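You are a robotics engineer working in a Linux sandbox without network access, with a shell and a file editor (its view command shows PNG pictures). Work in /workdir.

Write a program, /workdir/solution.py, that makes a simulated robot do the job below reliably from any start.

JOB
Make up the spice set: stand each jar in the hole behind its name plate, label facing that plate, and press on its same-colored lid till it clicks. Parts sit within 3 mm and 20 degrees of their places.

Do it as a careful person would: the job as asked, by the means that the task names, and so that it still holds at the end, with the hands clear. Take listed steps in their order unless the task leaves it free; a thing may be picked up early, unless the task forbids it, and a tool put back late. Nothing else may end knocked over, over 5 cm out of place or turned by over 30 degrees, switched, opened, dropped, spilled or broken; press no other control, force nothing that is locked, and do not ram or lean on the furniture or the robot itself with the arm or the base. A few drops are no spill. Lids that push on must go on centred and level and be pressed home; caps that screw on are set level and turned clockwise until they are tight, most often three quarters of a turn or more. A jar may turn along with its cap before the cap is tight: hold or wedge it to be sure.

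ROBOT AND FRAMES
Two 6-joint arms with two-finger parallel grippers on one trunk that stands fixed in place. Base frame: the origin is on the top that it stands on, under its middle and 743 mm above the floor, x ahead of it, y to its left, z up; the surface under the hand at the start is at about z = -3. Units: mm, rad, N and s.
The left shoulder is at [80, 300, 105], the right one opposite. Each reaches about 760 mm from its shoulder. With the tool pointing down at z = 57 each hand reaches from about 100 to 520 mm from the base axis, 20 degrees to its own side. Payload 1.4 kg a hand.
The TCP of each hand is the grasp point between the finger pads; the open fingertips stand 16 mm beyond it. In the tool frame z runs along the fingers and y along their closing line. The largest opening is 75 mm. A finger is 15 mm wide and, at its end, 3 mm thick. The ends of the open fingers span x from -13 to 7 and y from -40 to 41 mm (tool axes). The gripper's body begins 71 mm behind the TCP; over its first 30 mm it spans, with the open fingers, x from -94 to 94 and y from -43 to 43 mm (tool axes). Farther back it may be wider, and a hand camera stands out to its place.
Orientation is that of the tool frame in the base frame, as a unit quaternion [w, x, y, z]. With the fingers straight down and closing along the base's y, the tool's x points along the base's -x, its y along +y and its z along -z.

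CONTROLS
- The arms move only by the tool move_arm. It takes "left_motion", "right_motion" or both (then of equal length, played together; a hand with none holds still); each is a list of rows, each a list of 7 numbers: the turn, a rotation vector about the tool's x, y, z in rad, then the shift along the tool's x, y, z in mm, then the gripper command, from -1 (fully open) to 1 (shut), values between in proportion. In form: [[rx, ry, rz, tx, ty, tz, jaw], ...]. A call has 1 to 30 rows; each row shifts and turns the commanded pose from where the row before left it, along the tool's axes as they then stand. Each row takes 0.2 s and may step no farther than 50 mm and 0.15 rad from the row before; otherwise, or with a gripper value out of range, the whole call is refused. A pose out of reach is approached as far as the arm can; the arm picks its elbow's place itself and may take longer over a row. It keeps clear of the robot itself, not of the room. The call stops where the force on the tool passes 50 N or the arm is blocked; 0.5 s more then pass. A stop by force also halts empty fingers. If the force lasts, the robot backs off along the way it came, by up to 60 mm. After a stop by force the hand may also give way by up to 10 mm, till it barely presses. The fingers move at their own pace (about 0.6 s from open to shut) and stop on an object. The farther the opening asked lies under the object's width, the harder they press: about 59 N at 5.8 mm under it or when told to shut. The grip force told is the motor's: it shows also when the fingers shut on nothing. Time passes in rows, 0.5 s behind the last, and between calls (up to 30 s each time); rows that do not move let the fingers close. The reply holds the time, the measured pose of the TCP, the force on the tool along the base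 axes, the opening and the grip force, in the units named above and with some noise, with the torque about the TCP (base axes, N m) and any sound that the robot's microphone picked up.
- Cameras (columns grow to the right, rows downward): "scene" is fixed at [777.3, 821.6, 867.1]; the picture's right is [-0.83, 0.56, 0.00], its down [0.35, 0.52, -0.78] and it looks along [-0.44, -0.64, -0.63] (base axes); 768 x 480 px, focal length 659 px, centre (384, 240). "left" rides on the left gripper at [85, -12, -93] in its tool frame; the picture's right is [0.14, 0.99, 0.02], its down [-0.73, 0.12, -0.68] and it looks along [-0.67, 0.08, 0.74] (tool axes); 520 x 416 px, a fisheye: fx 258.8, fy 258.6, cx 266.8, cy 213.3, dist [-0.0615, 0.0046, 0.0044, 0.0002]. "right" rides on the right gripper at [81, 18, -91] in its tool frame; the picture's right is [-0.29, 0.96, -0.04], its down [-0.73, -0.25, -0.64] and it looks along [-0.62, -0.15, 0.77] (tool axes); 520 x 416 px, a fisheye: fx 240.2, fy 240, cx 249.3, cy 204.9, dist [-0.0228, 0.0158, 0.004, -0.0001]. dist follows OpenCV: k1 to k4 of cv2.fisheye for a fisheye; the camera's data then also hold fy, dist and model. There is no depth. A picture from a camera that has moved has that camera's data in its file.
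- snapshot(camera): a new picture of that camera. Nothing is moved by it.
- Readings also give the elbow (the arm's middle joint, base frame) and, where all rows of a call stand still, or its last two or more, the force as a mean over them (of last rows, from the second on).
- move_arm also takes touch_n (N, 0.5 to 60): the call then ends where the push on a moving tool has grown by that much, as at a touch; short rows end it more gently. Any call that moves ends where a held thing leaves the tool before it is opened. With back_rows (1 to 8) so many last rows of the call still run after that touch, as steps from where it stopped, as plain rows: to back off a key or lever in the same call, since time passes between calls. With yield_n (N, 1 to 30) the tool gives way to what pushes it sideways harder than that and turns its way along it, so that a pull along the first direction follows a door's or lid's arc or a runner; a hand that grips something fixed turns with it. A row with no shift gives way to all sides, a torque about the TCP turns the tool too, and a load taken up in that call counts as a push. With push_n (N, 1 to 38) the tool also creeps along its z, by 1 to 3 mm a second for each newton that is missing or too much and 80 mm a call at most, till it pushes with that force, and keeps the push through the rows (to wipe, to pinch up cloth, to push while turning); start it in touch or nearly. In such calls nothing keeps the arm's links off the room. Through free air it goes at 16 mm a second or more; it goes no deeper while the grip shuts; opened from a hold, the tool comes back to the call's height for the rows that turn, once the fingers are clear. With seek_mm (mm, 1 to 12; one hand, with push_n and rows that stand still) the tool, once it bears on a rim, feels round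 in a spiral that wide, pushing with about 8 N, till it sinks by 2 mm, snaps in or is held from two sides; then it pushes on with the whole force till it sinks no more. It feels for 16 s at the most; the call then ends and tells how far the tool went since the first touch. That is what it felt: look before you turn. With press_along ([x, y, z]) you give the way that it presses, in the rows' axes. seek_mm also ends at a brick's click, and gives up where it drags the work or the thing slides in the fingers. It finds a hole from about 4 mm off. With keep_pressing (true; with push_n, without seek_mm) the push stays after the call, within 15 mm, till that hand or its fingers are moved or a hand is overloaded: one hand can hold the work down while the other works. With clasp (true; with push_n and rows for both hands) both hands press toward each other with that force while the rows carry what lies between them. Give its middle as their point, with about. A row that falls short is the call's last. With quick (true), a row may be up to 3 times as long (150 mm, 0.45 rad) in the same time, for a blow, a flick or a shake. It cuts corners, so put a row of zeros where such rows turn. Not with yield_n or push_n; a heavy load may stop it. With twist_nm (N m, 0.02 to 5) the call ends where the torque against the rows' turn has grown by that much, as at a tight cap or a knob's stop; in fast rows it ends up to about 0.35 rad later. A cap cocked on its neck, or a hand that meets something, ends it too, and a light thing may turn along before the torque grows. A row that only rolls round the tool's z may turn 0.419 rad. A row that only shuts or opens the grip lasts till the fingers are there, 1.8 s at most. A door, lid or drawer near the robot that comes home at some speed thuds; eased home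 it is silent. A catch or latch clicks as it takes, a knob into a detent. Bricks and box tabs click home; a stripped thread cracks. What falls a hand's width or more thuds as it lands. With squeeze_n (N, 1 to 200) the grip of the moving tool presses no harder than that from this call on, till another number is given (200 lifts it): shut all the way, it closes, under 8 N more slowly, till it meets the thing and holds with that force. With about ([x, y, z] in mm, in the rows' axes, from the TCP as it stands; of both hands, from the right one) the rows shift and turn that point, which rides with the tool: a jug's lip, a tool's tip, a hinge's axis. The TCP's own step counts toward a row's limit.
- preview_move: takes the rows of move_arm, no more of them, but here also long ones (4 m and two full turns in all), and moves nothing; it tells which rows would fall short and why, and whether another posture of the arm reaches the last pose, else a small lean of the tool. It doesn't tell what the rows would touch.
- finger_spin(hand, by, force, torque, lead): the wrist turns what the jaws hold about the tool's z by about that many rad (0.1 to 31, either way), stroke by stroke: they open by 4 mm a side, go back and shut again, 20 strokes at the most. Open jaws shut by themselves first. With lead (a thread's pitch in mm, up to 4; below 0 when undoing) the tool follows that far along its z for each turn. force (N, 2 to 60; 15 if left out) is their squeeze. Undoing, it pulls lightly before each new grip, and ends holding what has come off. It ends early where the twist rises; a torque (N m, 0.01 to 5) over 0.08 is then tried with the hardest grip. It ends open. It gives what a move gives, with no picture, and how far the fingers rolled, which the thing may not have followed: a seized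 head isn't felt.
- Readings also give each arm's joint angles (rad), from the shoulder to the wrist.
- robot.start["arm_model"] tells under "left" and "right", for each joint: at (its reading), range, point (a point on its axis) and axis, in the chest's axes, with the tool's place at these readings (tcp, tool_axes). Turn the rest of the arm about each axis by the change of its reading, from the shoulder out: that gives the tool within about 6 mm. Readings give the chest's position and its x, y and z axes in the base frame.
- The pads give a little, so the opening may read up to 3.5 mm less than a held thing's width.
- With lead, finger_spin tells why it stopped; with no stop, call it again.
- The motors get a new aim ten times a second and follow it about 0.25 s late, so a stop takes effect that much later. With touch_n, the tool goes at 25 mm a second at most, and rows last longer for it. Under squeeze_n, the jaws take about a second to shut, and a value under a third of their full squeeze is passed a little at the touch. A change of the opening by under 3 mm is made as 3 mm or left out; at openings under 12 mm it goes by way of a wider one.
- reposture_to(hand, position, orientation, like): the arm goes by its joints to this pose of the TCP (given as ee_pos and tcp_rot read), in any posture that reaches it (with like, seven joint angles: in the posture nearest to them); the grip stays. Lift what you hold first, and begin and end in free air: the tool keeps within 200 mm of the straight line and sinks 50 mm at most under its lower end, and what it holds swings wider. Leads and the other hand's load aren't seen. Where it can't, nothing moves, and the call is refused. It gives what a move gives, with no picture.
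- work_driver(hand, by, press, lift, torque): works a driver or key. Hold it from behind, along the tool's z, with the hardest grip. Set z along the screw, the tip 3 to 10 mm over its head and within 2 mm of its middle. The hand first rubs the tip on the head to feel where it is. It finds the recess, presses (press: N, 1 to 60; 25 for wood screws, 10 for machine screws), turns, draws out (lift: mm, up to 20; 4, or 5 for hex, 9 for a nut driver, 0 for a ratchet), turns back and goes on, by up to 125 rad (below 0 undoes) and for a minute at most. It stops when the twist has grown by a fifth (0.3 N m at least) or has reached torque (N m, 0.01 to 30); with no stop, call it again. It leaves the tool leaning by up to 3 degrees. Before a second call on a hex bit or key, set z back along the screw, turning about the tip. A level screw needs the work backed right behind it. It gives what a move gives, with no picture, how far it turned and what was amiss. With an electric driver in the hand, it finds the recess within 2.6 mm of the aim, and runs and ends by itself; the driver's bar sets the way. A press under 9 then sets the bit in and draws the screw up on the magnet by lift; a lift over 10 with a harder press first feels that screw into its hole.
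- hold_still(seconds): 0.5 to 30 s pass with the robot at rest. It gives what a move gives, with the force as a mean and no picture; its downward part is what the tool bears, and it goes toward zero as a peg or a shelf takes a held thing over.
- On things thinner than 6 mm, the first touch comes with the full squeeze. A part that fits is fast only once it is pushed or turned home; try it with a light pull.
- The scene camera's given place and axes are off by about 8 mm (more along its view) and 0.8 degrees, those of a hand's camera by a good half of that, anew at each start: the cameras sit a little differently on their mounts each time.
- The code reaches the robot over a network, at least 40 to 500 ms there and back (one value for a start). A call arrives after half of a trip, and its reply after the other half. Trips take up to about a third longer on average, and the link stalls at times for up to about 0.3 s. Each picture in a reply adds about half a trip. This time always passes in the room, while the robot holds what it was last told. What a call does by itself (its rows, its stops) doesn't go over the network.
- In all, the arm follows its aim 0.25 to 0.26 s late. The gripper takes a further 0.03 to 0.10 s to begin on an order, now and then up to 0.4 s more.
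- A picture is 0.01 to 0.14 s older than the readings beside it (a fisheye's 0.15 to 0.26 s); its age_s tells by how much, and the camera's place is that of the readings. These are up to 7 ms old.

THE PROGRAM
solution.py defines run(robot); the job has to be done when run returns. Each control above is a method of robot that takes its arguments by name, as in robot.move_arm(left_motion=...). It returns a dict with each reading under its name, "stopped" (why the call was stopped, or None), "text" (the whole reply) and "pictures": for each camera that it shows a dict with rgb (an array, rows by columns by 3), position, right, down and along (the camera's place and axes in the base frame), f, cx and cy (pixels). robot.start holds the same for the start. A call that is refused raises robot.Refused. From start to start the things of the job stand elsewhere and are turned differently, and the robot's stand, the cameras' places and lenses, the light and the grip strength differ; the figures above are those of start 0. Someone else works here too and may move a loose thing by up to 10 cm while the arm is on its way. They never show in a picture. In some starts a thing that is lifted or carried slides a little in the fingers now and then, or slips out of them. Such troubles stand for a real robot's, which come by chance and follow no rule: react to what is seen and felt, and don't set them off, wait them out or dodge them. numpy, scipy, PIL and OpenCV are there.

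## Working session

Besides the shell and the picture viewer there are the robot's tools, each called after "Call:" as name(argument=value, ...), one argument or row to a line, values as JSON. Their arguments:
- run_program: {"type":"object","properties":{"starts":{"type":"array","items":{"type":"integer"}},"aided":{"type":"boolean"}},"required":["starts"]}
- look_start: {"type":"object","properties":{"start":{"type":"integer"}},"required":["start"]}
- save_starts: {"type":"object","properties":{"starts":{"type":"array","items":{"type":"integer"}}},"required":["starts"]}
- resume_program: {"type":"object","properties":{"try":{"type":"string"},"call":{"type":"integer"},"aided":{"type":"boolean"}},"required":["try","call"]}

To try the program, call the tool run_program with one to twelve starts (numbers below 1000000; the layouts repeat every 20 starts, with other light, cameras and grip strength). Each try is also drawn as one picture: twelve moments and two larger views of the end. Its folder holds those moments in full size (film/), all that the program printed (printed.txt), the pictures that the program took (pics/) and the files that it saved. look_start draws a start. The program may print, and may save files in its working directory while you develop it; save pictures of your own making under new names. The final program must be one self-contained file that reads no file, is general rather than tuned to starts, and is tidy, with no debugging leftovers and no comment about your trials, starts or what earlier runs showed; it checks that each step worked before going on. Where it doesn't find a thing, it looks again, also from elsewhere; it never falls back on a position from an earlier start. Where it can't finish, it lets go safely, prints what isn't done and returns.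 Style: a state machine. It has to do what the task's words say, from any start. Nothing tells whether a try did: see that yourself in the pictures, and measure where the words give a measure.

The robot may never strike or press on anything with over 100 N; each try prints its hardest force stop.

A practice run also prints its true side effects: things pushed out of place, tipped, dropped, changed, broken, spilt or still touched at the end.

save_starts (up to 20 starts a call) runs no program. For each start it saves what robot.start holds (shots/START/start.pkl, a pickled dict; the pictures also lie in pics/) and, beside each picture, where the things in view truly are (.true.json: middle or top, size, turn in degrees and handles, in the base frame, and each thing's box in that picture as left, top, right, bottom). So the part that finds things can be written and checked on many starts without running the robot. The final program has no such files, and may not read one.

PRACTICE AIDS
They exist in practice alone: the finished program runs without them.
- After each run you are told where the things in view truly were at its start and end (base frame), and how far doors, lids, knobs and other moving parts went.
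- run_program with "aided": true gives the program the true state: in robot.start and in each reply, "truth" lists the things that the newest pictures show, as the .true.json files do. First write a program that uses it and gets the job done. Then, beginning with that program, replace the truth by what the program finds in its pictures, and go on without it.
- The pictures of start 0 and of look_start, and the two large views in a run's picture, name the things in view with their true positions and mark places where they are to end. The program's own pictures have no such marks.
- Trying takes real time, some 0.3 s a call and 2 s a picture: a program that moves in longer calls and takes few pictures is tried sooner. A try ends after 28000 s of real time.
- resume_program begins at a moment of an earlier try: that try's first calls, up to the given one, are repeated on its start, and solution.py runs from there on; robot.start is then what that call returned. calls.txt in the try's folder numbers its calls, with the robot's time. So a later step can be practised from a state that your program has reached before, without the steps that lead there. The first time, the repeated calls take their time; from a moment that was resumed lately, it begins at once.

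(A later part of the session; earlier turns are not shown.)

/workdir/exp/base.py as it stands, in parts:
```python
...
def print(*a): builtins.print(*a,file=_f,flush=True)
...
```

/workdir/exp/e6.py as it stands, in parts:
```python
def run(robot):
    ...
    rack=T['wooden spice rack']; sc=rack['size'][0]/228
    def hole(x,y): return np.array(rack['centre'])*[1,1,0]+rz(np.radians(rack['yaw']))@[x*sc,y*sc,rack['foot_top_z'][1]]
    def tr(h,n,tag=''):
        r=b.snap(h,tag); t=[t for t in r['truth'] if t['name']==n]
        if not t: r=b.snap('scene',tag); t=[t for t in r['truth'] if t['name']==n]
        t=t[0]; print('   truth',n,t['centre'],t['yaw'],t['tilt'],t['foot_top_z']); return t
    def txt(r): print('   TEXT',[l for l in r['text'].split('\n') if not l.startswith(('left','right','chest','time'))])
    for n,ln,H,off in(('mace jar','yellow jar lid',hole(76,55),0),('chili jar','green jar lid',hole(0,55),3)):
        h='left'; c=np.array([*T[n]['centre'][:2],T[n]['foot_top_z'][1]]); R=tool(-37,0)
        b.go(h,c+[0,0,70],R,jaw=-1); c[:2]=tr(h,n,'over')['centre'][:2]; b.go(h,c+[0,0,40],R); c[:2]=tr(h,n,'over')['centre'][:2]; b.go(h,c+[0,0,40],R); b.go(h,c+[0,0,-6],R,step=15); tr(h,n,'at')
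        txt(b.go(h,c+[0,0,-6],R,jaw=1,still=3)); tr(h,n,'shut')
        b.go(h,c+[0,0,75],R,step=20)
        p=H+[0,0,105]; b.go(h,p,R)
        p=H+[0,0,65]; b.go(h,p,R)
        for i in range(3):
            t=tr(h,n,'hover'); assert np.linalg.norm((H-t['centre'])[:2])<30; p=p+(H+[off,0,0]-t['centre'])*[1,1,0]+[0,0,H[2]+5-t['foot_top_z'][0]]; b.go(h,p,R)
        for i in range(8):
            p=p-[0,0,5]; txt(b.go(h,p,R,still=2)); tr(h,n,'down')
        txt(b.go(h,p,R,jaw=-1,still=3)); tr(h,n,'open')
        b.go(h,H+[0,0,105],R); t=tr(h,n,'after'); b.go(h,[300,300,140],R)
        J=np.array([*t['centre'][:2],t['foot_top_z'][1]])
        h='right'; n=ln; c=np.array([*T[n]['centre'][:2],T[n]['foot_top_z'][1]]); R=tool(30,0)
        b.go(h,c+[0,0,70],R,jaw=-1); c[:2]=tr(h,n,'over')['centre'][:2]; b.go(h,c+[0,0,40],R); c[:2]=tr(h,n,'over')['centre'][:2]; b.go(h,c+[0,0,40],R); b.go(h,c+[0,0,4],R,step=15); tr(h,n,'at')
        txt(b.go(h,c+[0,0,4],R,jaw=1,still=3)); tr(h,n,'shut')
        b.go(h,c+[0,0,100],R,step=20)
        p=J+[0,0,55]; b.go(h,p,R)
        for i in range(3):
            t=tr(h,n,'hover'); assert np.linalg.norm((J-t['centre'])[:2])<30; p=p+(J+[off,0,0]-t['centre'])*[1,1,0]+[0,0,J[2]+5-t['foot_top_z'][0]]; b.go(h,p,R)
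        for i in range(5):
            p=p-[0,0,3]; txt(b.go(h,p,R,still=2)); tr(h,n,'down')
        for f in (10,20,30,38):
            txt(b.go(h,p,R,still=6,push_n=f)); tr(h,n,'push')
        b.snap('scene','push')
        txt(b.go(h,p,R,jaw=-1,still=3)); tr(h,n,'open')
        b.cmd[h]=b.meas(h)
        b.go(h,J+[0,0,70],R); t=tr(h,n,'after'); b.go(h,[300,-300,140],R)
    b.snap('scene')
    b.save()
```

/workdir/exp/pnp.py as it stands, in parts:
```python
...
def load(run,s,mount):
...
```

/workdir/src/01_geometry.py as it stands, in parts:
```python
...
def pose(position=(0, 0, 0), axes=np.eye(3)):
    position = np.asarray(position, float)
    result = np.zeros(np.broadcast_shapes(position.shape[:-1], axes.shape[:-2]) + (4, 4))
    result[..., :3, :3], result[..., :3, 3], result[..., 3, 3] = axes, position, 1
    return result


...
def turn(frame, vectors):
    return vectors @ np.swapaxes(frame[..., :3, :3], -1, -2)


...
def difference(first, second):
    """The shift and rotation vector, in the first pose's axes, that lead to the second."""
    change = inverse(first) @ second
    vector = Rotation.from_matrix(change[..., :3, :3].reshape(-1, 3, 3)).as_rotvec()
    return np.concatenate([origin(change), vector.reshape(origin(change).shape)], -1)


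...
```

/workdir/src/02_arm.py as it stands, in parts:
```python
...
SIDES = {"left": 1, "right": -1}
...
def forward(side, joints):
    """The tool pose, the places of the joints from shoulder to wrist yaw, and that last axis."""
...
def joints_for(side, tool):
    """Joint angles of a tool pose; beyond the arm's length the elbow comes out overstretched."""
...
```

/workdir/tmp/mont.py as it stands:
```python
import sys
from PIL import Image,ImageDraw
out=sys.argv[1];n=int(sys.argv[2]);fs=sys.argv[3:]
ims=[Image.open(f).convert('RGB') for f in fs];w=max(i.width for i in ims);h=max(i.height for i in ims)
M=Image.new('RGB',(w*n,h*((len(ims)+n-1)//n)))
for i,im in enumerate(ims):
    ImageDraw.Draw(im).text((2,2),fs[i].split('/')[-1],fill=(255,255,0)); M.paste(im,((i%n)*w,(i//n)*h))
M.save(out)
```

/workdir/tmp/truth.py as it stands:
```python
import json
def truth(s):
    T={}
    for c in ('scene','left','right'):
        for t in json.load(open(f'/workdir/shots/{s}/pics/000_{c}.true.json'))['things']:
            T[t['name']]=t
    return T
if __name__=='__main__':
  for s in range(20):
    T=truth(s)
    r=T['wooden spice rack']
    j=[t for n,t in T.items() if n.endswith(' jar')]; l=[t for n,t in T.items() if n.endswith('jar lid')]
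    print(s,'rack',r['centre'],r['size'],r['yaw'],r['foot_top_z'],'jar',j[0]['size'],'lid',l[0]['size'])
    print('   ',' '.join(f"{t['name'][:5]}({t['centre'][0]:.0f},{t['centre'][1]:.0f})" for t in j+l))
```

```bash
cd /workdir && grep -v "TEXT \[\]" runs/008_start0/out.txt | cut -c1-170 | sed 's/ None \[\]//' | head -90
```

```text
left t2.0 to [217. 180. 125.] err [ 2.2  0.2 -0.7] [-0.22  0.07  0.17] F [0.1, -0.4, 0.5] w 74.9
   truth mace jar [217.0, 180.0, 26.0] -109.0 0 [-3.0, 55.0]
left t3.1 to [217. 180.  95.] err [-0.4  0.9  0.7] [-0.07  0.15  0.02] F [0.9, 0.4, 1.6] w 74.9
   truth mace jar [217.0, 180.0, 26.0] -109.0 0 [-3.0, 55.0]
left t4.1 to [217. 180.  95.] err [-0.5  1.1  0.3] [-0.07  0.15  0.02] F [0.2, -0.5, -0.6] w 74.9
left t5.6 to [217. 180.  49.] err [-0.1 -0.2  1.5] [-0.18  0.18  0.02] F [0.0, 0.2, 0.0] w 74.9
   truth mace jar [217.0, 180.0, 26.0] -109.0 0 [-3.0, 55.0]
left t7.6 to [217. 180.  49.] err [-0.8  0.8  0.2] [0.04 0.11 0.17] F [-0.1, -0.2, 0.4] w 40.0
   truth mace jar [215.0, 178.0, 26.0] -110.0 0 [-3.0, 55.0]
left t9.6 to [217. 180. 130.] err [ 0.5  0.9 -4.1] [0.15 0.43 0.38] F [-2.6, 1.1, -3.2] w 40.0
left t11.4 to [331.04  44.11 132.  ] err [ 1.06  2.49 -0.4 ] [-0.07  0.14  0.17] F [-5.4, 4.5, -4.3] w 40.0
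left t12.5 to [331.04  44.11  92.  ] err [ 1.46  1.59 -2.7 ] [0.33 0.62 0.28] F [2.3, -2.4, 0.9] w 40.0
   truth mace jar [329.0, 42.0, 65.0] -109.0 1 [36.0, 94.0]
left t13.5 to [333.08  46.22  88.  ] err [-0.28 -0.32 -2.8 ] [0.4  0.47 0.02] F [1.5, -0.4, -0.1] w 40.0
   truth mace jar [329.0, 42.0, 62.0] -110.0 1 [32.0, 91.0]
left t14.6 to [335.12  48.33  88.  ] err [-0.82 -0.83 -2.7 ] [0.29 0.51 0.02] F [0.6, 0.1, -0.1] w 40.0
   truth mace jar [330.0, 42.0, 62.0] -110.0 1 [32.0, 91.0]
left t15.6 to [336.16  50.44  88.  ] err [-0.76 -1.74 -2.3 ] [0.29 0.51 0.02] F [0.3, 0.2, -1.2] w 40.0
left t16.9 to [336.16  50.44  83.  ] err [-0.86 -1.34 -2.1 ] [0.29 0.51 0.02] F [1.4, -1.3, 0.2] w 40.0
   truth mace jar [331.0, 44.0, 57.0] -110.0 1 [28.0, 86.0]
left t18.3 to [336.16  50.44  78.  ] err [-1.36 -0.74 -2.8 ] [0.33 0.62 0.02] F [-0.9, 0.1, -0.9] w 40.0
   truth mace jar [331.0, 45.0, 51.0] -110.0 1 [22.0, 80.0]
left t19.8 to [336.16  50.44  73.  ] err [-1.16 -1.14 -2.1 ] [0.25 0.4  0.02] F [0.6, -0.8, -0.4] w 40.0
   truth mace jar [331.0, 44.0, 47.0] -110.0 1 [18.0, 76.0]
left t21.2 to [336.16  50.44  68.  ] err [-1.16 -0.64 -2.4 ] [0.25 0.4  0.02] F [0.6, -0.8, -1.1] w 40.0
   truth mace jar [331.0, 45.0, 42.0] -110.0 1 [13.0, 71.0]
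left t22.6 to [336.16  50.44  63.  ] err [-1.06 -0.74 -0.2 ] [ 0.11  0.33 -0.09] F [0.3, -0.5, 0.9] w 40.0
   truth mace jar [331.0, 45.0, 39.0] -110.0 0 [10.0, 68.0]
left t24.1 to [336.16  50.44  58.  ] err [-1.06 -0.74  4.6 ] [ 0.11  0.33 -0.09] F [2.6, -2.4, 7.0] w 40.0
   truth mace jar [331.0, 45.0, 39.0] -110.0 0 [10.0, 68.0]
left t25.5 to [336.16  50.44  53.  ] err [-1.26 -0.64  9.4 ] [-0.18  0.18 -0.09] F [3.5, -2.8, 8.2] w 40.0
   truth mace jar [331.0, 45.0, 39.0] -110.0 0 [10.0, 68.0]
left t27.0 to [336.16  50.44  48.  ] err [-1.46 -0.44 14.2 ] [-0.22  0.07  0.02] F [2.4, -2.4, 8.8] w 40.0
   truth mace jar [331.0, 45.0, 39.0] -110.0 1 [10.0, 68.0]
left t28.9 to [336.16  50.44  48.  ] err [-3.36  1.66  1.9 ] [0.44 0.58 0.02] F [-0.7, 0.0, 0.7] w 74.9
   truth mace jar [331.0, 45.0, 39.0] -110.0 0 [10.0, 68.0]
left t30.3 to [331.04  44.11 132.  ] err [-0.24  1.39  2.3 ] [-0.18 -0.18  0.02] F [-4.0, 3.9, -3.2] w 74.9
   truth mace jar [331.0, 45.0, 39.0] -110.0 0 [10.0, 68.0]
left t32.8 to [300. 300. 140.] err [ 1.3  0.5 -0.7] [ 0.29 -0.22  0.06] F [1.9, -0.4, 0.1] w 74.9
right t34.4 to [ 401. -228.   95.] err [-0.2 -0.3  2. ] [ 0.14 -0.08 -0.09] F [3.6, 0.1, 1.4] w 74.9
   truth yellow jar lid [401.0, -228.0, 11.0] 93.0 0 [-3.0, 25.0]
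right t35.6 to [ 401. -228.   65.] err [ 0.8 -0.4  1.2] [ 0.28 -0.16 -0.2 ] F [4.0, 1.4, -0.2] w 74.9
   truth yellow jar lid [401.0, -228.0, 11.0] 93.0 0 [-3.0, 25.0]
right t36.6 to [ 401. -228.   65.] err [0.5 0.4 0.7] [ 0.17 -0.19 -0.09] F [0.2, 0.4, 0.3] w 74.9
right t37.9 to [ 401. -228.   29.] err [0.3 0.3 1.7] [ 0.31 -0.27 -0.09] F [2.4, 0.6, 0.0] w 74.9
   truth yellow jar lid [401.0, -228.0, 11.0] 93.0 0 [-3.0, 25.0]
right t39.9 to [ 401. -228.   29.] err [ 0.3 -0.3  1.6] [ 0.06 -0.22 -0.09] F [-0.3, -0.1, 2.3] w 15.1
   truth yellow jar lid [401.0, -229.0, 11.0] 93.0 1 [-3.0, 26.0]
right t41.8 to [ 401. -228.  125.] err [ 2.  -0.4 -1.9] [ 0.    0.   -0.09] F [-2.4, -0.7, -1.0] w 15.1
right t43.9 to [331.  45. 123.] err [ 24.1 -90.8   0.6] [ 0.64 -0.18  0.16] F [-1.8, -1.0, -1.0] w 15.1
   truth yellow jar lid [356.0, -46.0, 103.0] 93.0 2 [88.0, 118.0]
```

```bash
cd /workdir && sed -i 's/R=tool(30,0)/R=tool(35,12)/; s/R=tool(-37,0)/R=tool(-37,12)/; s/b.go(h,\[300,300,140\],R)/b.go(h,[300,300,140],tool(0,8))/; s/b.go(h,\[300,-300,140\],R)/b.go(h,[300,-300,140],tool(0,8))/; s/for i in range(8):/for i in range(6):/; s/p=p-\[0,0,5\]/p=p-[0,0,10]/' exp/e6.py && cat exp/base.py exp/e6.py > solution.py
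```

```text
(no output)
```

Call:
run_program(
  starts=[0],
  aided=true,
)

```text
start 0: the program ran to its end; ended at 134 s after 153 calls; force stops 2, the hardest at 147 N; side effects: none; picture: runs/009_start0/film.png
truly, at the start (base frame, mm): wooden spice rack middle [362.0, -37.0, 12.0], turned 75.0 degrees; basil jar middle [535.0, 55.0, 26.0], turned -65.0 degrees; chili jar middle [410.0, 218.0, 26.0], turned 179.0 degrees; curry jar middle [510.0, 204.0, 26.0], turned 160.0 degrees; sage jar middle [188.0, 37.0, 26.0], turned -150.0 degrees; clove jar middle [437.0, 155.0, 26.0], turned 35.0 degrees; mace jar middle [217.0, 180.0, 26.0], turned -109.0 degrees; green jar lid middle [308.0, -275.0, 11.0], turned 55.0 degrees; red jar lid middle [387.0, -364.0, 11.0], turned 113.0 degrees; yellow jar lid middle [401.0, -228.0, 11.0], turned 93.0 degrees; blue jar lid middle [207.0, -275.0, 11.0], turned 18.0 degrees; black jar lid middle [196.0, -197.0, 11.0], turned 68.0 degrees; pink jar lid middle [461.0, -308.0, 11.0], turned 90.0 degrees; white bulb middle [398.0, 428.0, 29.0], turned 27.0 degrees; yellow peg light middle [339.0, 452.0, 23.0], turned 27.0 degrees; yellow peg light middle [376.0, 471.0, 23.0], turned 27.0 degrees
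truly, at the end (base frame, mm): wooden spice rack middle [362.0, -37.0, 12.0], turned 75.0 degrees; basil jar middle [535.0, 55.0, 26.0], turned -65.0 degrees; chili jar middle [322.0, -24.0, 43.0], turned -125.0 degrees; curry jar middle [510.0, 204.0, 26.0], turned 160.0 degrees; sage jar middle [188.0, 37.0, 26.0], turned -150.0 degrees; clove jar middle [437.0, 155.0, 26.0], turned 35.0 degrees; mace jar middle [341.0, 43.0, 43.0], turned -94.0 degrees; green jar lid middle [355.0, -29.0, 56.0], turned 83.0 degrees; red jar lid middle [387.0, -364.0, 11.0], turned 113.0 degrees; yellow jar lid middle [372.0, 34.0, 60.0], turned 101.0 degrees; blue jar lid middle [207.0, -275.0, 11.0], turned 18.0 degrees; black jar lid middle [196.0, -197.0, 11.0], turned 68.0 degrees; pink jar lid middle [461.0, -308.0, 11.0], turned 90.0 degrees; white bulb middle [398.0, 428.0, 29.0], turned 27.0 degrees; yellow peg light middle [339.0, 452.0, 23.0], turned 27.0 degrees; yellow peg light middle [376.0, 471.0, 23.0], turned 27.0 degrees
```

```bash
cd /workdir && grep -v "TEXT \[\]" runs/009_start0/out.txt | cut -c1-260 | sed 's/ None \[\]//; s/  */ /g' | sed -n '18,200p' | grep -v "w 74.9$"
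```

```text
left t15.6 to [338.16 50.44 84. ] err [-1.96 -0.94 -1. ] [0.02 0.38 0.07] F [2.7, -2.3, 0.1] w 39.8
left t16.9 to [338.16 50.44 74. ] err [-2.06 -0.74 -0.2 ] [0.09 0.24 0.09] F [0.8, -0.9, 0.4] w 39.8
 truth mace jar [331.0, 45.0, 50.0] -110.0 1 [21.0, 79.0]
left t18.3 to [338.16 50.44 64. ] err [-2.26 -0.64 1.6 ] [-0.06 0.15 0.04] F [-1.2, 0.3, -0.4] w 39.8
 truth mace jar [331.0, 45.0, 42.0] -110.0 0 [13.0, 70.0]
left t19.8 to [338.16 50.44 54. ] err [-0.96 -1.04 8.6 ] [-0.23 -0.03 -0.07] F [1.1, -0.9, 6.2] w 39.8
 truth mace jar [332.0, 44.0, 39.0] -110.0 0 [10.0, 68.0]
left t21.2 to [338.16 50.44 44. ] err [-0.96 -1.04 18.1 ] [-0.96 -0.76 -0.01] F [-0.4, -0.5, 10.9] w 39.5
 truth mace jar [332.0, 44.0, 39.0] -110.0 0 [10.0, 68.0]
left t22.6 to [338.16 50.44 34. ] err [-1.06 -1.04 27.7 ] [-1.23 -1.15 0.1 ] F [-2.2, -0.1, 15.9] w 39.8
 truth mace jar [332.0, 44.0, 39.0] -110.0 0 [10.0, 68.0]
left t24.1 to [338.16 50.44 24. ] err [-1.36 -1.34 37.2 ] [-1.72 -1.6 -0.06] F [-1.4, 0.5, 19.0] w 39.5
 truth mace jar [332.0, 44.0, 39.0] -110.0 0 [10.0, 68.0]
left t25.9 to [338.16 50.44 24. ] err [-0.06 -0.74 18.6 ] [-0.48 -0.44 -0.1 ] F [0.8, 1.5, 12.2] w 74.6
 truth mace jar [332.0, 44.0, 39.0] -110.0 0 [10.0, 68.0]
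left t27.6 to [331.04 44.11 132. ] err [ 1.26 1.19 -5.4 ] [ 0.44 0.83 -0.18] F [-1.8, 2.1, -3.2] w 74.6
 truth mace jar [332.0, 44.0, 39.0] -110.0 0 [10.0, 68.0]
left t30.0 to [300. 300. 140.] err [ 1.7 -0.8 -0.8] [ 0.44 -0.02 0.26] F [2.3, -1.3, 2.6] w 74.6
 truth yellow jar lid [401.0, -228.0, 11.0] 93.0 0 [-3.0, 25.0]
 truth yellow jar lid [401.0, -228.0, 11.0] 93.0 0 [-3.0, 25.0]
 truth yellow jar lid [401.0, -228.0, 11.0] 93.0 0 [-3.0, 25.0]
right t37.2 to [ 401. -228. 29.] err [ 0.8 -0.3 1. ] [-0.03 -0.4 -0.16] F [1.5, -0.2, 2.3] w 15.1
 truth yellow jar lid [401.0, -228.0, 11.0] 93.0 1 [-3.0, 26.0]
right t39.1 to [ 401. -228. 125.] err [-0.2 -0.3 -4.2] [-0.21 0.5 -0.01] F [-2.0, -0.5, -1.7] w 15.1
right t41.6 to [332. 44. 123.] err [-3.9 0.5 -0.5] [0.13 0.12 0.25] F [-3.1, -3.8, -2.2] w 15.1
 truth yellow jar lid [328.0, 42.0, 100.0] 93.0 2 [85.0, 115.0]
right t42.6 to [336. 46. 111.] err [-3.8 1.7 1.1] [0.26 0.16 0.04] F [0.9, 1.4, 1.9] w 15.1
 truth yellow jar lid [331.0, 46.0, 90.0] 93.0 3 [75.0, 105.0]
right t43.7 to [337. 44. 109.] err [-3.7 2.3 0.7] [ 0. 0.21 -0.01] F [0.6, 0.6, -0.2] w 15.1
 truth yellow jar lid [332.0, 45.0, 87.0] 93.0 3 [72.0, 102.0]
right t44.7 to [337. 43. 110.] err [-3. 2.4 -0.3] [ 0. 0.21 -0.01] F [-1.1, -0.9, -0.6] w 15.1
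right t46.0 to [337. 43. 107.] err [-2.9 2.2 -1.1] [-0.16 0.4 -0.12] F [0.4, 1.0, 0.3] w 15.1
 truth yellow jar lid [333.0, 44.0, 83.0] 93.0 3 [68.0, 98.0]
right t47.6 to [337. 43. 104.] err [-3.1 2. -2.4] [-0.31 0.47 -0.13] F [1.2, 1.3, 0.2] w 15.1
 truth yellow jar lid [332.0, 43.0, 79.0] 93.0 3 [64.0, 94.0]
right t49.0 to [337. 43. 101.] err [-2.2 2.5 -1.3] [-0.16 0.4 -0.12] F [0.4, 1.3, 0.7] w 15.1
 truth yellow jar lid [334.0, 44.0, 77.0] 93.0 3 [62.0, 92.0]
right t50.5 to [337. 43. 98.] err [-1.9 2.9 1.4] [0.11 0.24 0. ] F [0.8, 2.0, 2.5] w 15.1
 truth yellow jar lid [334.0, 44.0, 77.0] 93.0 3 [62.0, 92.0]
right t51.9 to [337. 43. 95.] err [-1.9 3.2 4.3] [ 0.34 -0.06 -0.07] F [0.6, 2.7, 3.7] w 15.1
 truth yellow jar lid [334.0, 44.0, 77.0] 93.0 2 [62.0, 92.0]
right t54.2 to [337. 43. 95.] err [-2. 3. 3.3] [ 0.91 -0.35 -0.04] F [-0.5, 1.9, 8.0] w 15.1
 truth yellow jar lid [334.0, 44.0, 77.0] 93.0 2 [62.0, 92.0]
right t56.5 to [337. 43. 95.] err [-2. 3.1 1.4] [ 1.33 -0.59 0.12] F [-1.0, 1.6, 15.7] w 15.1
 TEXT ['heard: snap']
 truth yellow jar lid [334.0, 44.0, 76.0] 93.0 2 [61.0, 91.0]
right t58.7 to [337. 43. 95.] err [-1.7 3.6 0.3] [ 2.13 -0.95 0.43] F [-2.6, -2.5, 24.6] w 15.1
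 truth yellow jar lid [334.0, 44.0, 76.0] 93.0 2 [61.0, 91.0]
right t61.0 to [337. 43. 95.] err [-1.6 3.7 -6.8] [ 2.13 -0.59 0.56] F [-4.5, -4.3, 31.8] w 15.1
 truth yellow jar lid [335.0, 45.0, 76.0] 94.0 3 [61.0, 91.0]
right t62.6 to [337. 43. 95.] err [ 22.8 20.5 -43.8] [ 4.13 -2.86 -0.11] F [-0.1, 0.8, 0.5] w 74.9 stopped in row 1 (right hand): the force on the tool passed its limit at 144 N (the readings are from after the stop); the commanded pose is now the measured 
 TEXT ['stops so far: 1, the hardest at 144 N', 'stopped in row 1 (right hand): the force on the tool passed its limit at 144 N (the readings are from after the stop); the commanded pose is now the measured one']
 truth yellow jar lid [365.0, 34.0, 70.0] 114.0 44 [40.0, 99.0]
 truth yellow jar lid [371.0, 35.0, 62.0] 104.0 58 [30.0, 94.0]
left t68.7 to [410. 218. 125.] err [-0.7 0.9 -1.5] [0.76 0.28 0.76] F [-2.8, 0.2, -1.2] w 74.6
 truth chili jar [410.0, 218.0, 26.0] 179.0 0 [-3.0, 55.0]
left t69.8 to [410. 218. 95.] err [ 2.3 2.3 -0.6] [ 0.65 -0.06 0.74] F [0.9, -0.8, 0.1] w 74.6
 truth chili jar [410.0, 218.0, 26.0] 179.0 0 [-3.0, 55.0]
left t70.8 to [410. 218. 95.] err [ 1.3 2.1 -0.7] [0.8 0.01 0.74] F [-0.4, 0.4, 0.2] w 74.6
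left t72.2 to [410. 218. 49.] err [1.8 1.3 1.2] [ 0.73 -0.21 0.64] F [1.2, -0.7, 0.9] w 74.6
 truth chili jar [410.0, 218.0, 26.0] 179.0 0 [-3.0, 55.0]
left t74.1 to [410. 218. 49.] err [ 2. -0.1 0.9] [ 0.67 -0.2 0.16] F [-0.9, 1.5, 0.6] w 39.5
 TEXT ['stops so far: 1, the hardest at 144 N']
 truth chili jar [412.0, 219.0, 27.0] 178.0 3 [-3.0, 57.0]
left t75.9 to [410. 218. 130.] err [ 1.1 0. -6. ] [0.71 0.63 0.11] F [-1.2, 0.3, -1.5] w 39.5
left t78.2 to [312.84 -23.83 132. ] err [ 3.26 -1.87 -2.9 ] [ 0.4 0.36 -0.15] F [-3.0, 5.9, -2.6] w 39.5
left t79.2 to [312.84 -23.83 92. ] err [ 2.36 -0.57 -7.2 ] [1.08 0.99 0.01] F [1.7, -2.6, 0.7] w 39.5
 truth chili jar [312.0, -31.0, 59.0] 178.0 2 [30.0, 89.0]
left t80.2 to [316.67 -16.65 94. ] err [ 0.93 -1.15 -6.4 ] [0.82 0.59 0.02] F [1.3, -1.8, 1.3] w 39.5
 truth chili jar [313.0, -25.0, 62.0] 178.0 2 [33.0, 92.0]
left t81.3 to [319.51 -15.48 93. ] err [ 1.09 0.18 -5.8 ] [0.97 0.66 0.02] F [0.0, -0.8, -0.3] w 39.5
 truth chili jar [317.0, -23.0, 62.0] 178.0 2 [33.0, 92.0]
left t82.3 to [318.34 -16.31 92. ] err [ 1.56 0.41 -5.8 ] [0.97 0.66 0.02] F [0.1, -0.6, -0.3] w 39.5
left t83.6 to [318.34 -16.31 82. ] err [ 0.06 0.81 -4.5 ] [ 0.94 0.91 -0.1 ] F [1.5, -1.2, -0.3] w 39.5
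 TEXT ['stops so far: 1, the hardest at 144 N']
 truth chili jar [315.0, -23.0, 53.0] 178.0 2 [23.0, 82.0]
left t85.0 to [318.34 -16.31 72. ] err [-0.84 -0.39 -4. ] [ 0.72 0.99 -0.02] F [-0.4, 0.3, -1.0] w 39.5
 TEXT ['stops so far: 1, the hardest at 144 N']
 truth chili jar [313.0, -24.0, 43.0] 178.0 1 [14.0, 72.0]
left t86.5 to [318.34 -16.31 62. ] err [-1.14 -0.29 2. ] [ 0.73 0.98 -0.13] F [1.6, -0.9, 5.8] w 39.5
 TEXT ['stops so far: 1, the hardest at 144 N']
 truth chili jar [313.0, -24.0, 39.0] 178.0 1 [10.0, 69.0]
left t87.9 to [318.34 -16.31 52. ] err [-1.44 0.01 11.5 ] [ 0.21 0.56 -0.03] F [2.2, -2.4, 10.6] w 39.5
 TEXT ['stops so far: 1, the hardest at 144 N']
 truth chili jar [313.0, -24.0, 39.0] 178.0 1 [10.0, 69.0]
left t89.4 to [318.34 -16.31 42. ] err [-1.24 0.11 20.9 ] [-0.41 0.15 -0.1 ] F [0.2, -1.4, 12.5] w 39.5
 TEXT ['stops so far: 1, the hardest at 144 N']
 truth chili jar [313.0, -24.0, 39.0] 178.0 1 [10.0, 69.0]
left t90.9 to [318.34 -16.31 32. ] err [-1.34 0.11 30.4 ] [-0.92 -0.28 -0. ] F [0.7, -0.4, 15.3] w 39.5
 TEXT ['stops so far: 1, the hardest at 144 N']
 truth chili jar [313.0, -24.0, 39.0] 178.0 1 [10.0, 68.0]
 TEXT ['stops so far: 1, the hardest at 144 N']
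 truth chili jar [313.0, -24.0, 39.0] 178.0 0 [10.0, 68.0]
 truth chili jar [313.0, -24.0, 39.0] 178.0 0 [10.0, 68.0]
 truth green jar lid [308.0, -275.0, 11.0] 55.0 0 [-3.0, 25.0]
 truth green jar lid [308.0, -275.0, 11.0] 55.0 0 [-3.0, 25.0]
 truth green jar lid [308.0, -275.0, 11.0] 55.0 0 [-3.0, 25.0]
right t104.3 to [ 308. -275. 29.] err [ 0.9 -0.3 0.8] [-0.25 -0.47 -0.18] F [-0.3, 0.1, 3.8] w 15.1
 TEXT ['stops so far: 1, the hardest at 144 N']
 truth green jar lid [310.0, -272.0, 12.0] 55.0 2 [-3.0, 27.0]
right t106.1 to [ 308. -275. 125.] err [-0.2 -1.5 -7.4] [-0.47 1.03 -0.26] F [-1.7, 0.5, -3.5] w 15.1
right t108.4 to [313. -24. 123.] err [ 0.6 0.6 -5.3] [0.25 0.51 0.17] F [-1.8, -3.6, -2.4] w 15.1
 truth green jar lid [314.0, -25.0, 97.0] 55.0 3 [82.0, 112.0]
right t109.4 to [315. -23. 114.] err [-0.5 0.7 -2.9] [0.36 0.56 0.15] F [0.5, 0.1, 1.6] w 15.1
 truth green jar lid [315.0, -24.0, 91.0] 55.0 3 [75.0, 106.0]
right t110.5 to [316. -23. 112.] err [-0.8 0.3 -2.8] [0.19 0.75 0.04] F [-0.1, -0.2, 0.2] w 15.1
 truth green jar lid [315.0, -24.0, 88.0] 55.0 3 [73.0, 104.0]
right t111.5 to [317. -23. 112.] err [-1.5 0. -2.8] [0.19 0.75 0.04] F [-0.7, -0.5, 0.7] w 15.1
right t112.8 to [317. -23. 109.] err [-0.8 0.6 -2.3] [ 0.24 0.64 -0.07] F [0.3, -0.2, -0.7] w 15.1
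 TEXT ['stops so far: 1, the hardest at 144 N']
 truth green jar lid [315.0, -23.0, 86.0] 55.0 3 [71.0, 101.0]
right t114.2 to [317. -23. 106.] err [-0.5 1. -3.5] [0.19 0.75 0.04] F [0.4, -0.1, 0.8] w 15.1
 TEXT ['stops so far: 1, the hardest at 144 N']
 truth green jar lid [316.0, -23.0, 82.0] 55.0 3 [67.0, 97.0]
right t115.7 to [317. -23. 103.] err [-1. 0.8 -2.7] [0.05 0.82 0.03] F [0.5, 1.0, 0.6] w 15.1
 TEXT ['stops so far: 1, the hardest at 144 N']
 truth green jar lid [315.0, -23.0, 80.0] 55.0 3 [64.0, 95.0]
right t117.1 to [317. -23. 100.] err [-1.1 0.2 -1.8] [0.05 0.82 0.03] F [0.6, 1.9, 1.1] w 15.1
 TEXT ['stops so far: 1, the hardest at 144 N']
 truth green jar lid [315.0, -24.0, 77.0] 55.0 3 [62.0, 92.0]
right t118.6 to [317. -23. 97.] err [-1.2 0.8 0.4] [0.05 0.82 0.03] F [0.5, 1.2, 3.7] w 15.1
 TEXT ['stops so far: 1, the hardest at 144 N']
 truth green jar lid [315.0, -23.0, 77.0] 55.0 3 [61.0, 92.0]
right t120.8 to [317. -23. 97.] err [-0.5 0.3 -0.9] [0.12 0.6 0.02] F [1.7, 1.8, 9.6] w 15.1
 TEXT ['heard: snap', 'stops so far: 1, the hardest at 144 N']
 truth green jar lid [316.0, -24.0, 76.0] 55.0 3 [61.0, 91.0]
right t123.1 to [317. -23. 97.] err [-0.7 -0.1 -1.8] [0.62 0.15 0.07] F [-1.7, 1.6, 16.2] w 15.1
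 TEXT ['stops so far: 1, the hardest at 144 N']
 truth green jar lid [315.0, -24.0, 76.0] 55.0 3 [61.0, 91.0]
right t125.4 to [317. -23. 97.] err [-0.9 0.5 -3.1] [ 1.26 -0.37 0.13] F [-4.0, -1.8, 25.5] w 15.1
 TEXT ['stops so far: 1, the hardest at 144 N']
 truth green jar lid [315.0, -24.0, 76.0] 55.0 2 [61.0, 90.0]
right t127.7 to [317. -23. 97.] err [-1.9 0. -9.4] [ 0.89 -0. 0.2 ] F [-4.2, -3.4, 33.9] w 15.1
 TEXT ['stops so far: 1, the hardest at 144 N']
 truth green jar lid [315.0, -24.0, 75.0] 55.0 2 [61.0, 90.0]
right t129.4 to [317. -23. 97.] err [ 19.8 9.2 -48.1] [ 1.41 -1.75 -0.63] F [1.0, 0.5, -0.5] w 74.9 stopped in row 1 (right hand): the force on the tool passed its limit at 147 N (the readings are from after the stop); the commanded pose is now the measured
 TEXT ['stops so far: 2, the hardest at 147 N', 'stopped in row 1 (right hand): the force on the tool passed its limit at 147 N (the readings are from after the stop); the commanded pose is now the measured one']
 truth green jar lid [355.0, -29.0, 56.0] 83.0 69 [31.0, 81.0]
 truth green jar lid [355.0, -29.0, 56.0] 83.0 69 [31.0, 81.0]
```

```bash
cd /workdir
cat > exp/stiff.py <<'EOF'
import pickle
exec(open('src/01_geometry.py').read()+open('src/02_arm.py').read())
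np.set_printoptions(precision=3,suppress=True,linewidth=200)
rows=[]
for f in ['runs/009_start0','runs/008_start0','runs/003_start0','runs/003_start3']:
  stop={'left':0,'right':0}
  for e in pickle.load(open(f+'/log.pkl','rb')):
    h=e['cam']
    if h=='scene': continue
    if e['tag'] in('push',): stop[h]=1
    if stop[h]: continue
    s=SIDES[h]; r=e['read']; q=r[h+'_joint angles']
    meas=pose(r[h+'_ee_pos'],Rotation.from_quat(r[h+'_tcp_rot'],scalar_first=True).as_matrix())
    qm=joints_for(s,meas); qc=joints_for(s,pose(*e['cmd'][h]))
    T=forward(s,qm+np.vstack([np.zeros(6),1e-5*np.eye(6)]))[0]
    d=difference(T[0],T[1:])/1e-5
    tau=turn(T[0],d[:,:3])@np.array(r[h+'_ft_force'])/1000+turn(T[0],d[:,3:])@np.array(r[h+'_ft_torque'])
    if abs(qm-qc).max()<.2: rows.append((qm-qc,tau))
    if '009' in f and e['tag']=='down': print(h,qm-qc,tau)
D=np.array(rows)
for k in range(6):
    x,y=D[:,0,k],D[:,1,k]; print(k,np.polyfit(x,y,1),np.corrcoef(x,y)[0,1].round(2),x.std().round(4),y.std().round(3))
EOF
python3 exp/stiff.py
```

```text
left [-0.004  0.     0.001  0.004 -0.    -0.006] [-0.018 -0.128 -0.383 -0.244 -0.034 -0.043]
left [-0.004 -0.005 -0.     0.006 -0.001 -0.005] [-0.217  0.226  0.455  0.311 -0.08  -0.017]
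left [-0.003 -0.009 -0.022  0.028 -0.002 -0.002] [ 0.026 -2.301 -2.044 -0.442 -0.033 -0.012]
left [-0.002 -0.034 -0.025  0.038 -0.003 -0.003] [-0.219 -3.844 -2.833 -0.127 -0.219 -0.074]
left [-0.003 -0.051 -0.04   0.062 -0.001 -0.005] [-0.499 -5.551 -3.703  0.163 -0.194 -0.128]
left [-0.003 -0.073 -0.049  0.081 -0.003 -0.003] [-0.163 -6.552 -4.516  0.12   0.035 -0.036]
right [ 0.007  0.008 -0.008  0.008  0.002  0.009] [ 0.146 -0.078 -0.239 -0.206  0.081  0.019]
right [ 0.007  0.009 -0.005  0.006  0.001  0.01 ] [-0.098 -0.085 -0.414 -0.427 -0.007  0.06 ]
right [ 0.006  0.011 -0.013  0.009  0.002  0.009] [ 0.219 -0.297 -0.44  -0.308  0.044  0.029]
right [ 0.006  0.008 -0.019  0.013  0.003  0.006] [ 0.243 -1.057 -1.067 -0.51   0.086  0.077]
right [ 0.007  0.003 -0.022  0.014  0.001  0.008] [ 0.555 -1.545 -1.451 -0.604  0.193  0.057]
left [ 0.002  0.022 -0.016  0.017 -0.002  0.003] [ 0.143  0.12  -0.348 -0.404  0.044  0.016]
left [ 0.     0.021 -0.017  0.016 -0.005 -0.001] [ 0.001  0.359  0.334  0.073 -0.059 -0.061]
left [-0.     0.018 -0.036  0.039 -0.005  0.001] [ 0.295 -2.308 -1.913 -0.416  0.007 -0.025]
left [-0.001 -0.001 -0.045  0.055 -0.005 -0.001] [ 0.069 -4.039 -3.383 -0.639 -0.104 -0.029]
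left [ 0.001 -0.02  -0.053  0.069 -0.007  0.001] [-0.267 -4.681 -3.344 -0.177 -0.361 -0.112]
left [ 0.    -0.039 -0.062  0.085 -0.006 -0.001] [ 0.139 -5.738 -3.978 -0.123 -0.195 -0.057]Traceback (most recent call last):
  File "/workdir/exp/stiff.py", line 7, in <module>
    for e in pickle.load(open(f+'/log.pkl','rb')):
                         ~~~~^^^^^^^^^^^^^^^^^^^
FileNotFoundError: [Errno 2] No such file or directory: 'runs/008_start0/log.pkl'
```

Call:
save_starts(
  starts=[20,21,22,23,24,25,26,27,28,29,30,31,32,33,34,35,36,37,38,39],
)

```text
shots/20: start.pkl, pics/000_scene.true.json, pics/000_right.true.json, pics/000_left.true.json
shots/21: start.pkl, pics/000_scene.true.json, pics/000_right.true.json, pics/000_left.true.json
shots/22: start.pkl, pics/000_scene.true.json, pics/000_right.true.json, pics/000_left.true.json
shots/23: start.pkl, pics/000_scene.true.json, pics/000_right.true.json, pics/000_left.true.json
shots/24: start.pkl, pics/000_scene.true.json, pics/000_right.true.json, pics/000_left.true.json
shots/25: start.pkl, pics/000_scene.true.json, pics/000_right.true.json, pics/000_left.true.json
shots/26: start.pkl, pics/000_scene.true.json, pics/000_right.true.json, pics/000_left.true.json
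shots/27: start.pkl, pics/000_scene.true.json, pics/000_right.true.json, pics/000_left.true.json
shots/28: start.pkl, pics/000_scene.true.json, pics/000_right.true.json, pics/000_left.true.json
shots/29: start.pkl, pics/000_scene.true.json, pics/000_right.true.json, pics/000_left.true.json
shots/30: start.pkl, pics/000_scene.true.json, pics/000_right.true.json, pics/000_left.true.json
shots/31: start.pkl, pics/000_scene.true.json, pics/000_right.true.json, pics/000_left.true.json
shots/32: start.pkl, pics/000_scene.true.json, pics/000_right.true.json, pics/000_left.true.json
shots/33: start.pkl, pics/000_scene.true.json, pics/000_right.true.json, pics/000_left.true.json
shots/34: start.pkl, pics/000_scene.true.json, pics/000_right.true.json, pics/000_left.true.json
shots/35: start.pkl, pics/000_scene.true.json, pics/000_right.true.json, pics/000_left.true.json
shots/36: start.pkl, pics/000_scene.true.json, pics/000_right.true.json, pics/000_left.true.json
shots/37: start.pkl, pics/000_scene.true.json, pics/000_right.true.json, pics/000_left.true.json
shots/38: start.pkl, pics/000_scene.true.json, pics/000_right.true.json, pics/000_left.true.json
shots/39: start.pkl, pics/000_scene.true.json, pics/000_right.true.json, pics/000_left.true.json
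```

```bash
cd /workdir && ls shots | wc -l
```

```text
40
```

```bash
cd /workdir && cat > tmp/near.py <<'EOF'
import sys; sys.path.insert(0,'tmp')
from truth import truth
import numpy as np
for s in range(40):
    T=truth(s)
    W=[t for n,t in T.items() if n.endswith(('basil jar','chili jar','curry jar','sage jar','clove jar','mace jar','jar lid'))]
    out=[]
    for n,t in T.items():
        if t in W or n=='wooden spice rack' or t['foot_top_z'][1]<20: continue
        a=np.radians(t['yaw']);R=np.array([[np.cos(a),np.sin(a)],[-np.sin(a),np.cos(a)]])
        d=min(np.linalg.norm(np.maximum(abs(R@(np.array(w['centre'][:2])-t['centre'][:2]))-np.array(t['size'][:2])/2,0)) for w in W)
        if d<170 and 'peg' not in n: out.append((round(d),n,[int(v) for v in t['centre'][:2]],int(t['foot_top_z'][1])))
    same=''
    if s>=20:
        U=truth(s-20); same='d=%.0f'%max(np.linalg.norm(np.array(w['centre'][:2])-U[w['name']]['centre'][:2]) for w in W if w['name'] in U)
    r=T['wooden spice rack']
    print(s,same,r['centre'][:2],r['yaw'],sorted(out)[:3])
EOF
python3 tmp/near.py
```

```text
0  [362.0, -37.0] 75.0 []
1  [349.0, 12.0] -98.0 [(109, 'tall mug', [670, 167], 108)]
2  [500.0, -24.0] 21.0 [(143, 'kraft paper roll', [472, 474], 247)]
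3  [339.0, 80.0] -100.0 []
4  [459.0, 53.0] 26.0 [(120, 'utensil pot', [665, -342], 148), (143, 'kraft paper roll', [644, 404], 248)]
5  [335.0, -121.0] -83.0 []
6  [340.0, -53.0] -17.0 []
7  [253.0, -69.0] 5.0 []
8  [370.0, 10.0] 170.0 []
9  [176.0, -41.0] -89.0 []
10  [445.0, 25.0] 9.0 []
11  [386.0, -27.0] -108.0 []
12  [406.0, -49.0] 15.0 []
13  [360.0, -9.0] 178.0 [(140, 'polka dot tree ornament', [593, 346], 146)]
14  [387.0, -47.0] 8.0 []
15  [350.0, -69.0] 179.0 []
16  [468.0, 4.0] -87.0 [(77, 'kraft paper roll', [216, 477], 247), (148, 'tall plastic beaker', [655, -247], 117), (155, 'polka dot tree ornament', [547, 514], 152)]
17  [277.0, -124.0] 94.0 [(168, 'white bulb', [334, 442], 43)]
18  [346.0, -91.0] 179.0 []
19  [471.0, -99.0] 11.0 []
20 d=0 [362.0, -37.0] 75.0 []
21 d=0 [349.0, 12.0] -98.0 [(109, 'tall mug', [670, 167], 108)]
22 d=0 [500.0, -24.0] 21.0 [(143, 'kraft paper roll', [472, 474], 247)]
23 d=0 [339.0, 80.0] -100.0 []
24 d=0 [459.0, 53.0] 26.0 [(120, 'utensil pot', [665, -342], 148), (143, 'kraft paper roll', [644, 404], 248)]
25 d=0 [335.0, -121.0] -83.0 []
26 d=0 [340.0, -53.0] -17.0 []
27 d=0 [253.0, -69.0] 5.0 []
28 d=0 [370.0, 10.0] 170.0 []
29 d=0 [176.0, -41.0] -89.0 []
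30 d=0 [445.0, 25.0] 9.0 []
31 d=0 [386.0, -27.0] -108.0 []
32 d=0 [406.0, -49.0] 15.0 []
33 d=0 [360.0, -9.0] 178.0 [(140, 'polka dot tree ornament', [593, 346], 146)]
34 d=0 [387.0, -47.0] 8.0 []
35 d=0 [350.0, -69.0] 179.0 []
36 d=0 [468.0, 4.0] -87.0 [(77, 'kraft paper roll', [216, 477], 247), (148, 'tall plastic beaker', [655, -247], 117), (155, 'polka dot tree ornament', [547, 514], 152)]
37 d=0 [277.0, -124.0] 94.0 [(168, 'white bulb', [334, 442], 43)]
38 d=0 [346.0, -91.0] 179.0 []
39 d=0 [471.0, -99.0] 11.0 []
```

```bash
cd /workdir && python3 tmp/mont.py tmp/a.png 2 shots/{20,21,25,38}/pics/000_scene.png
```

```text
(no output)
```

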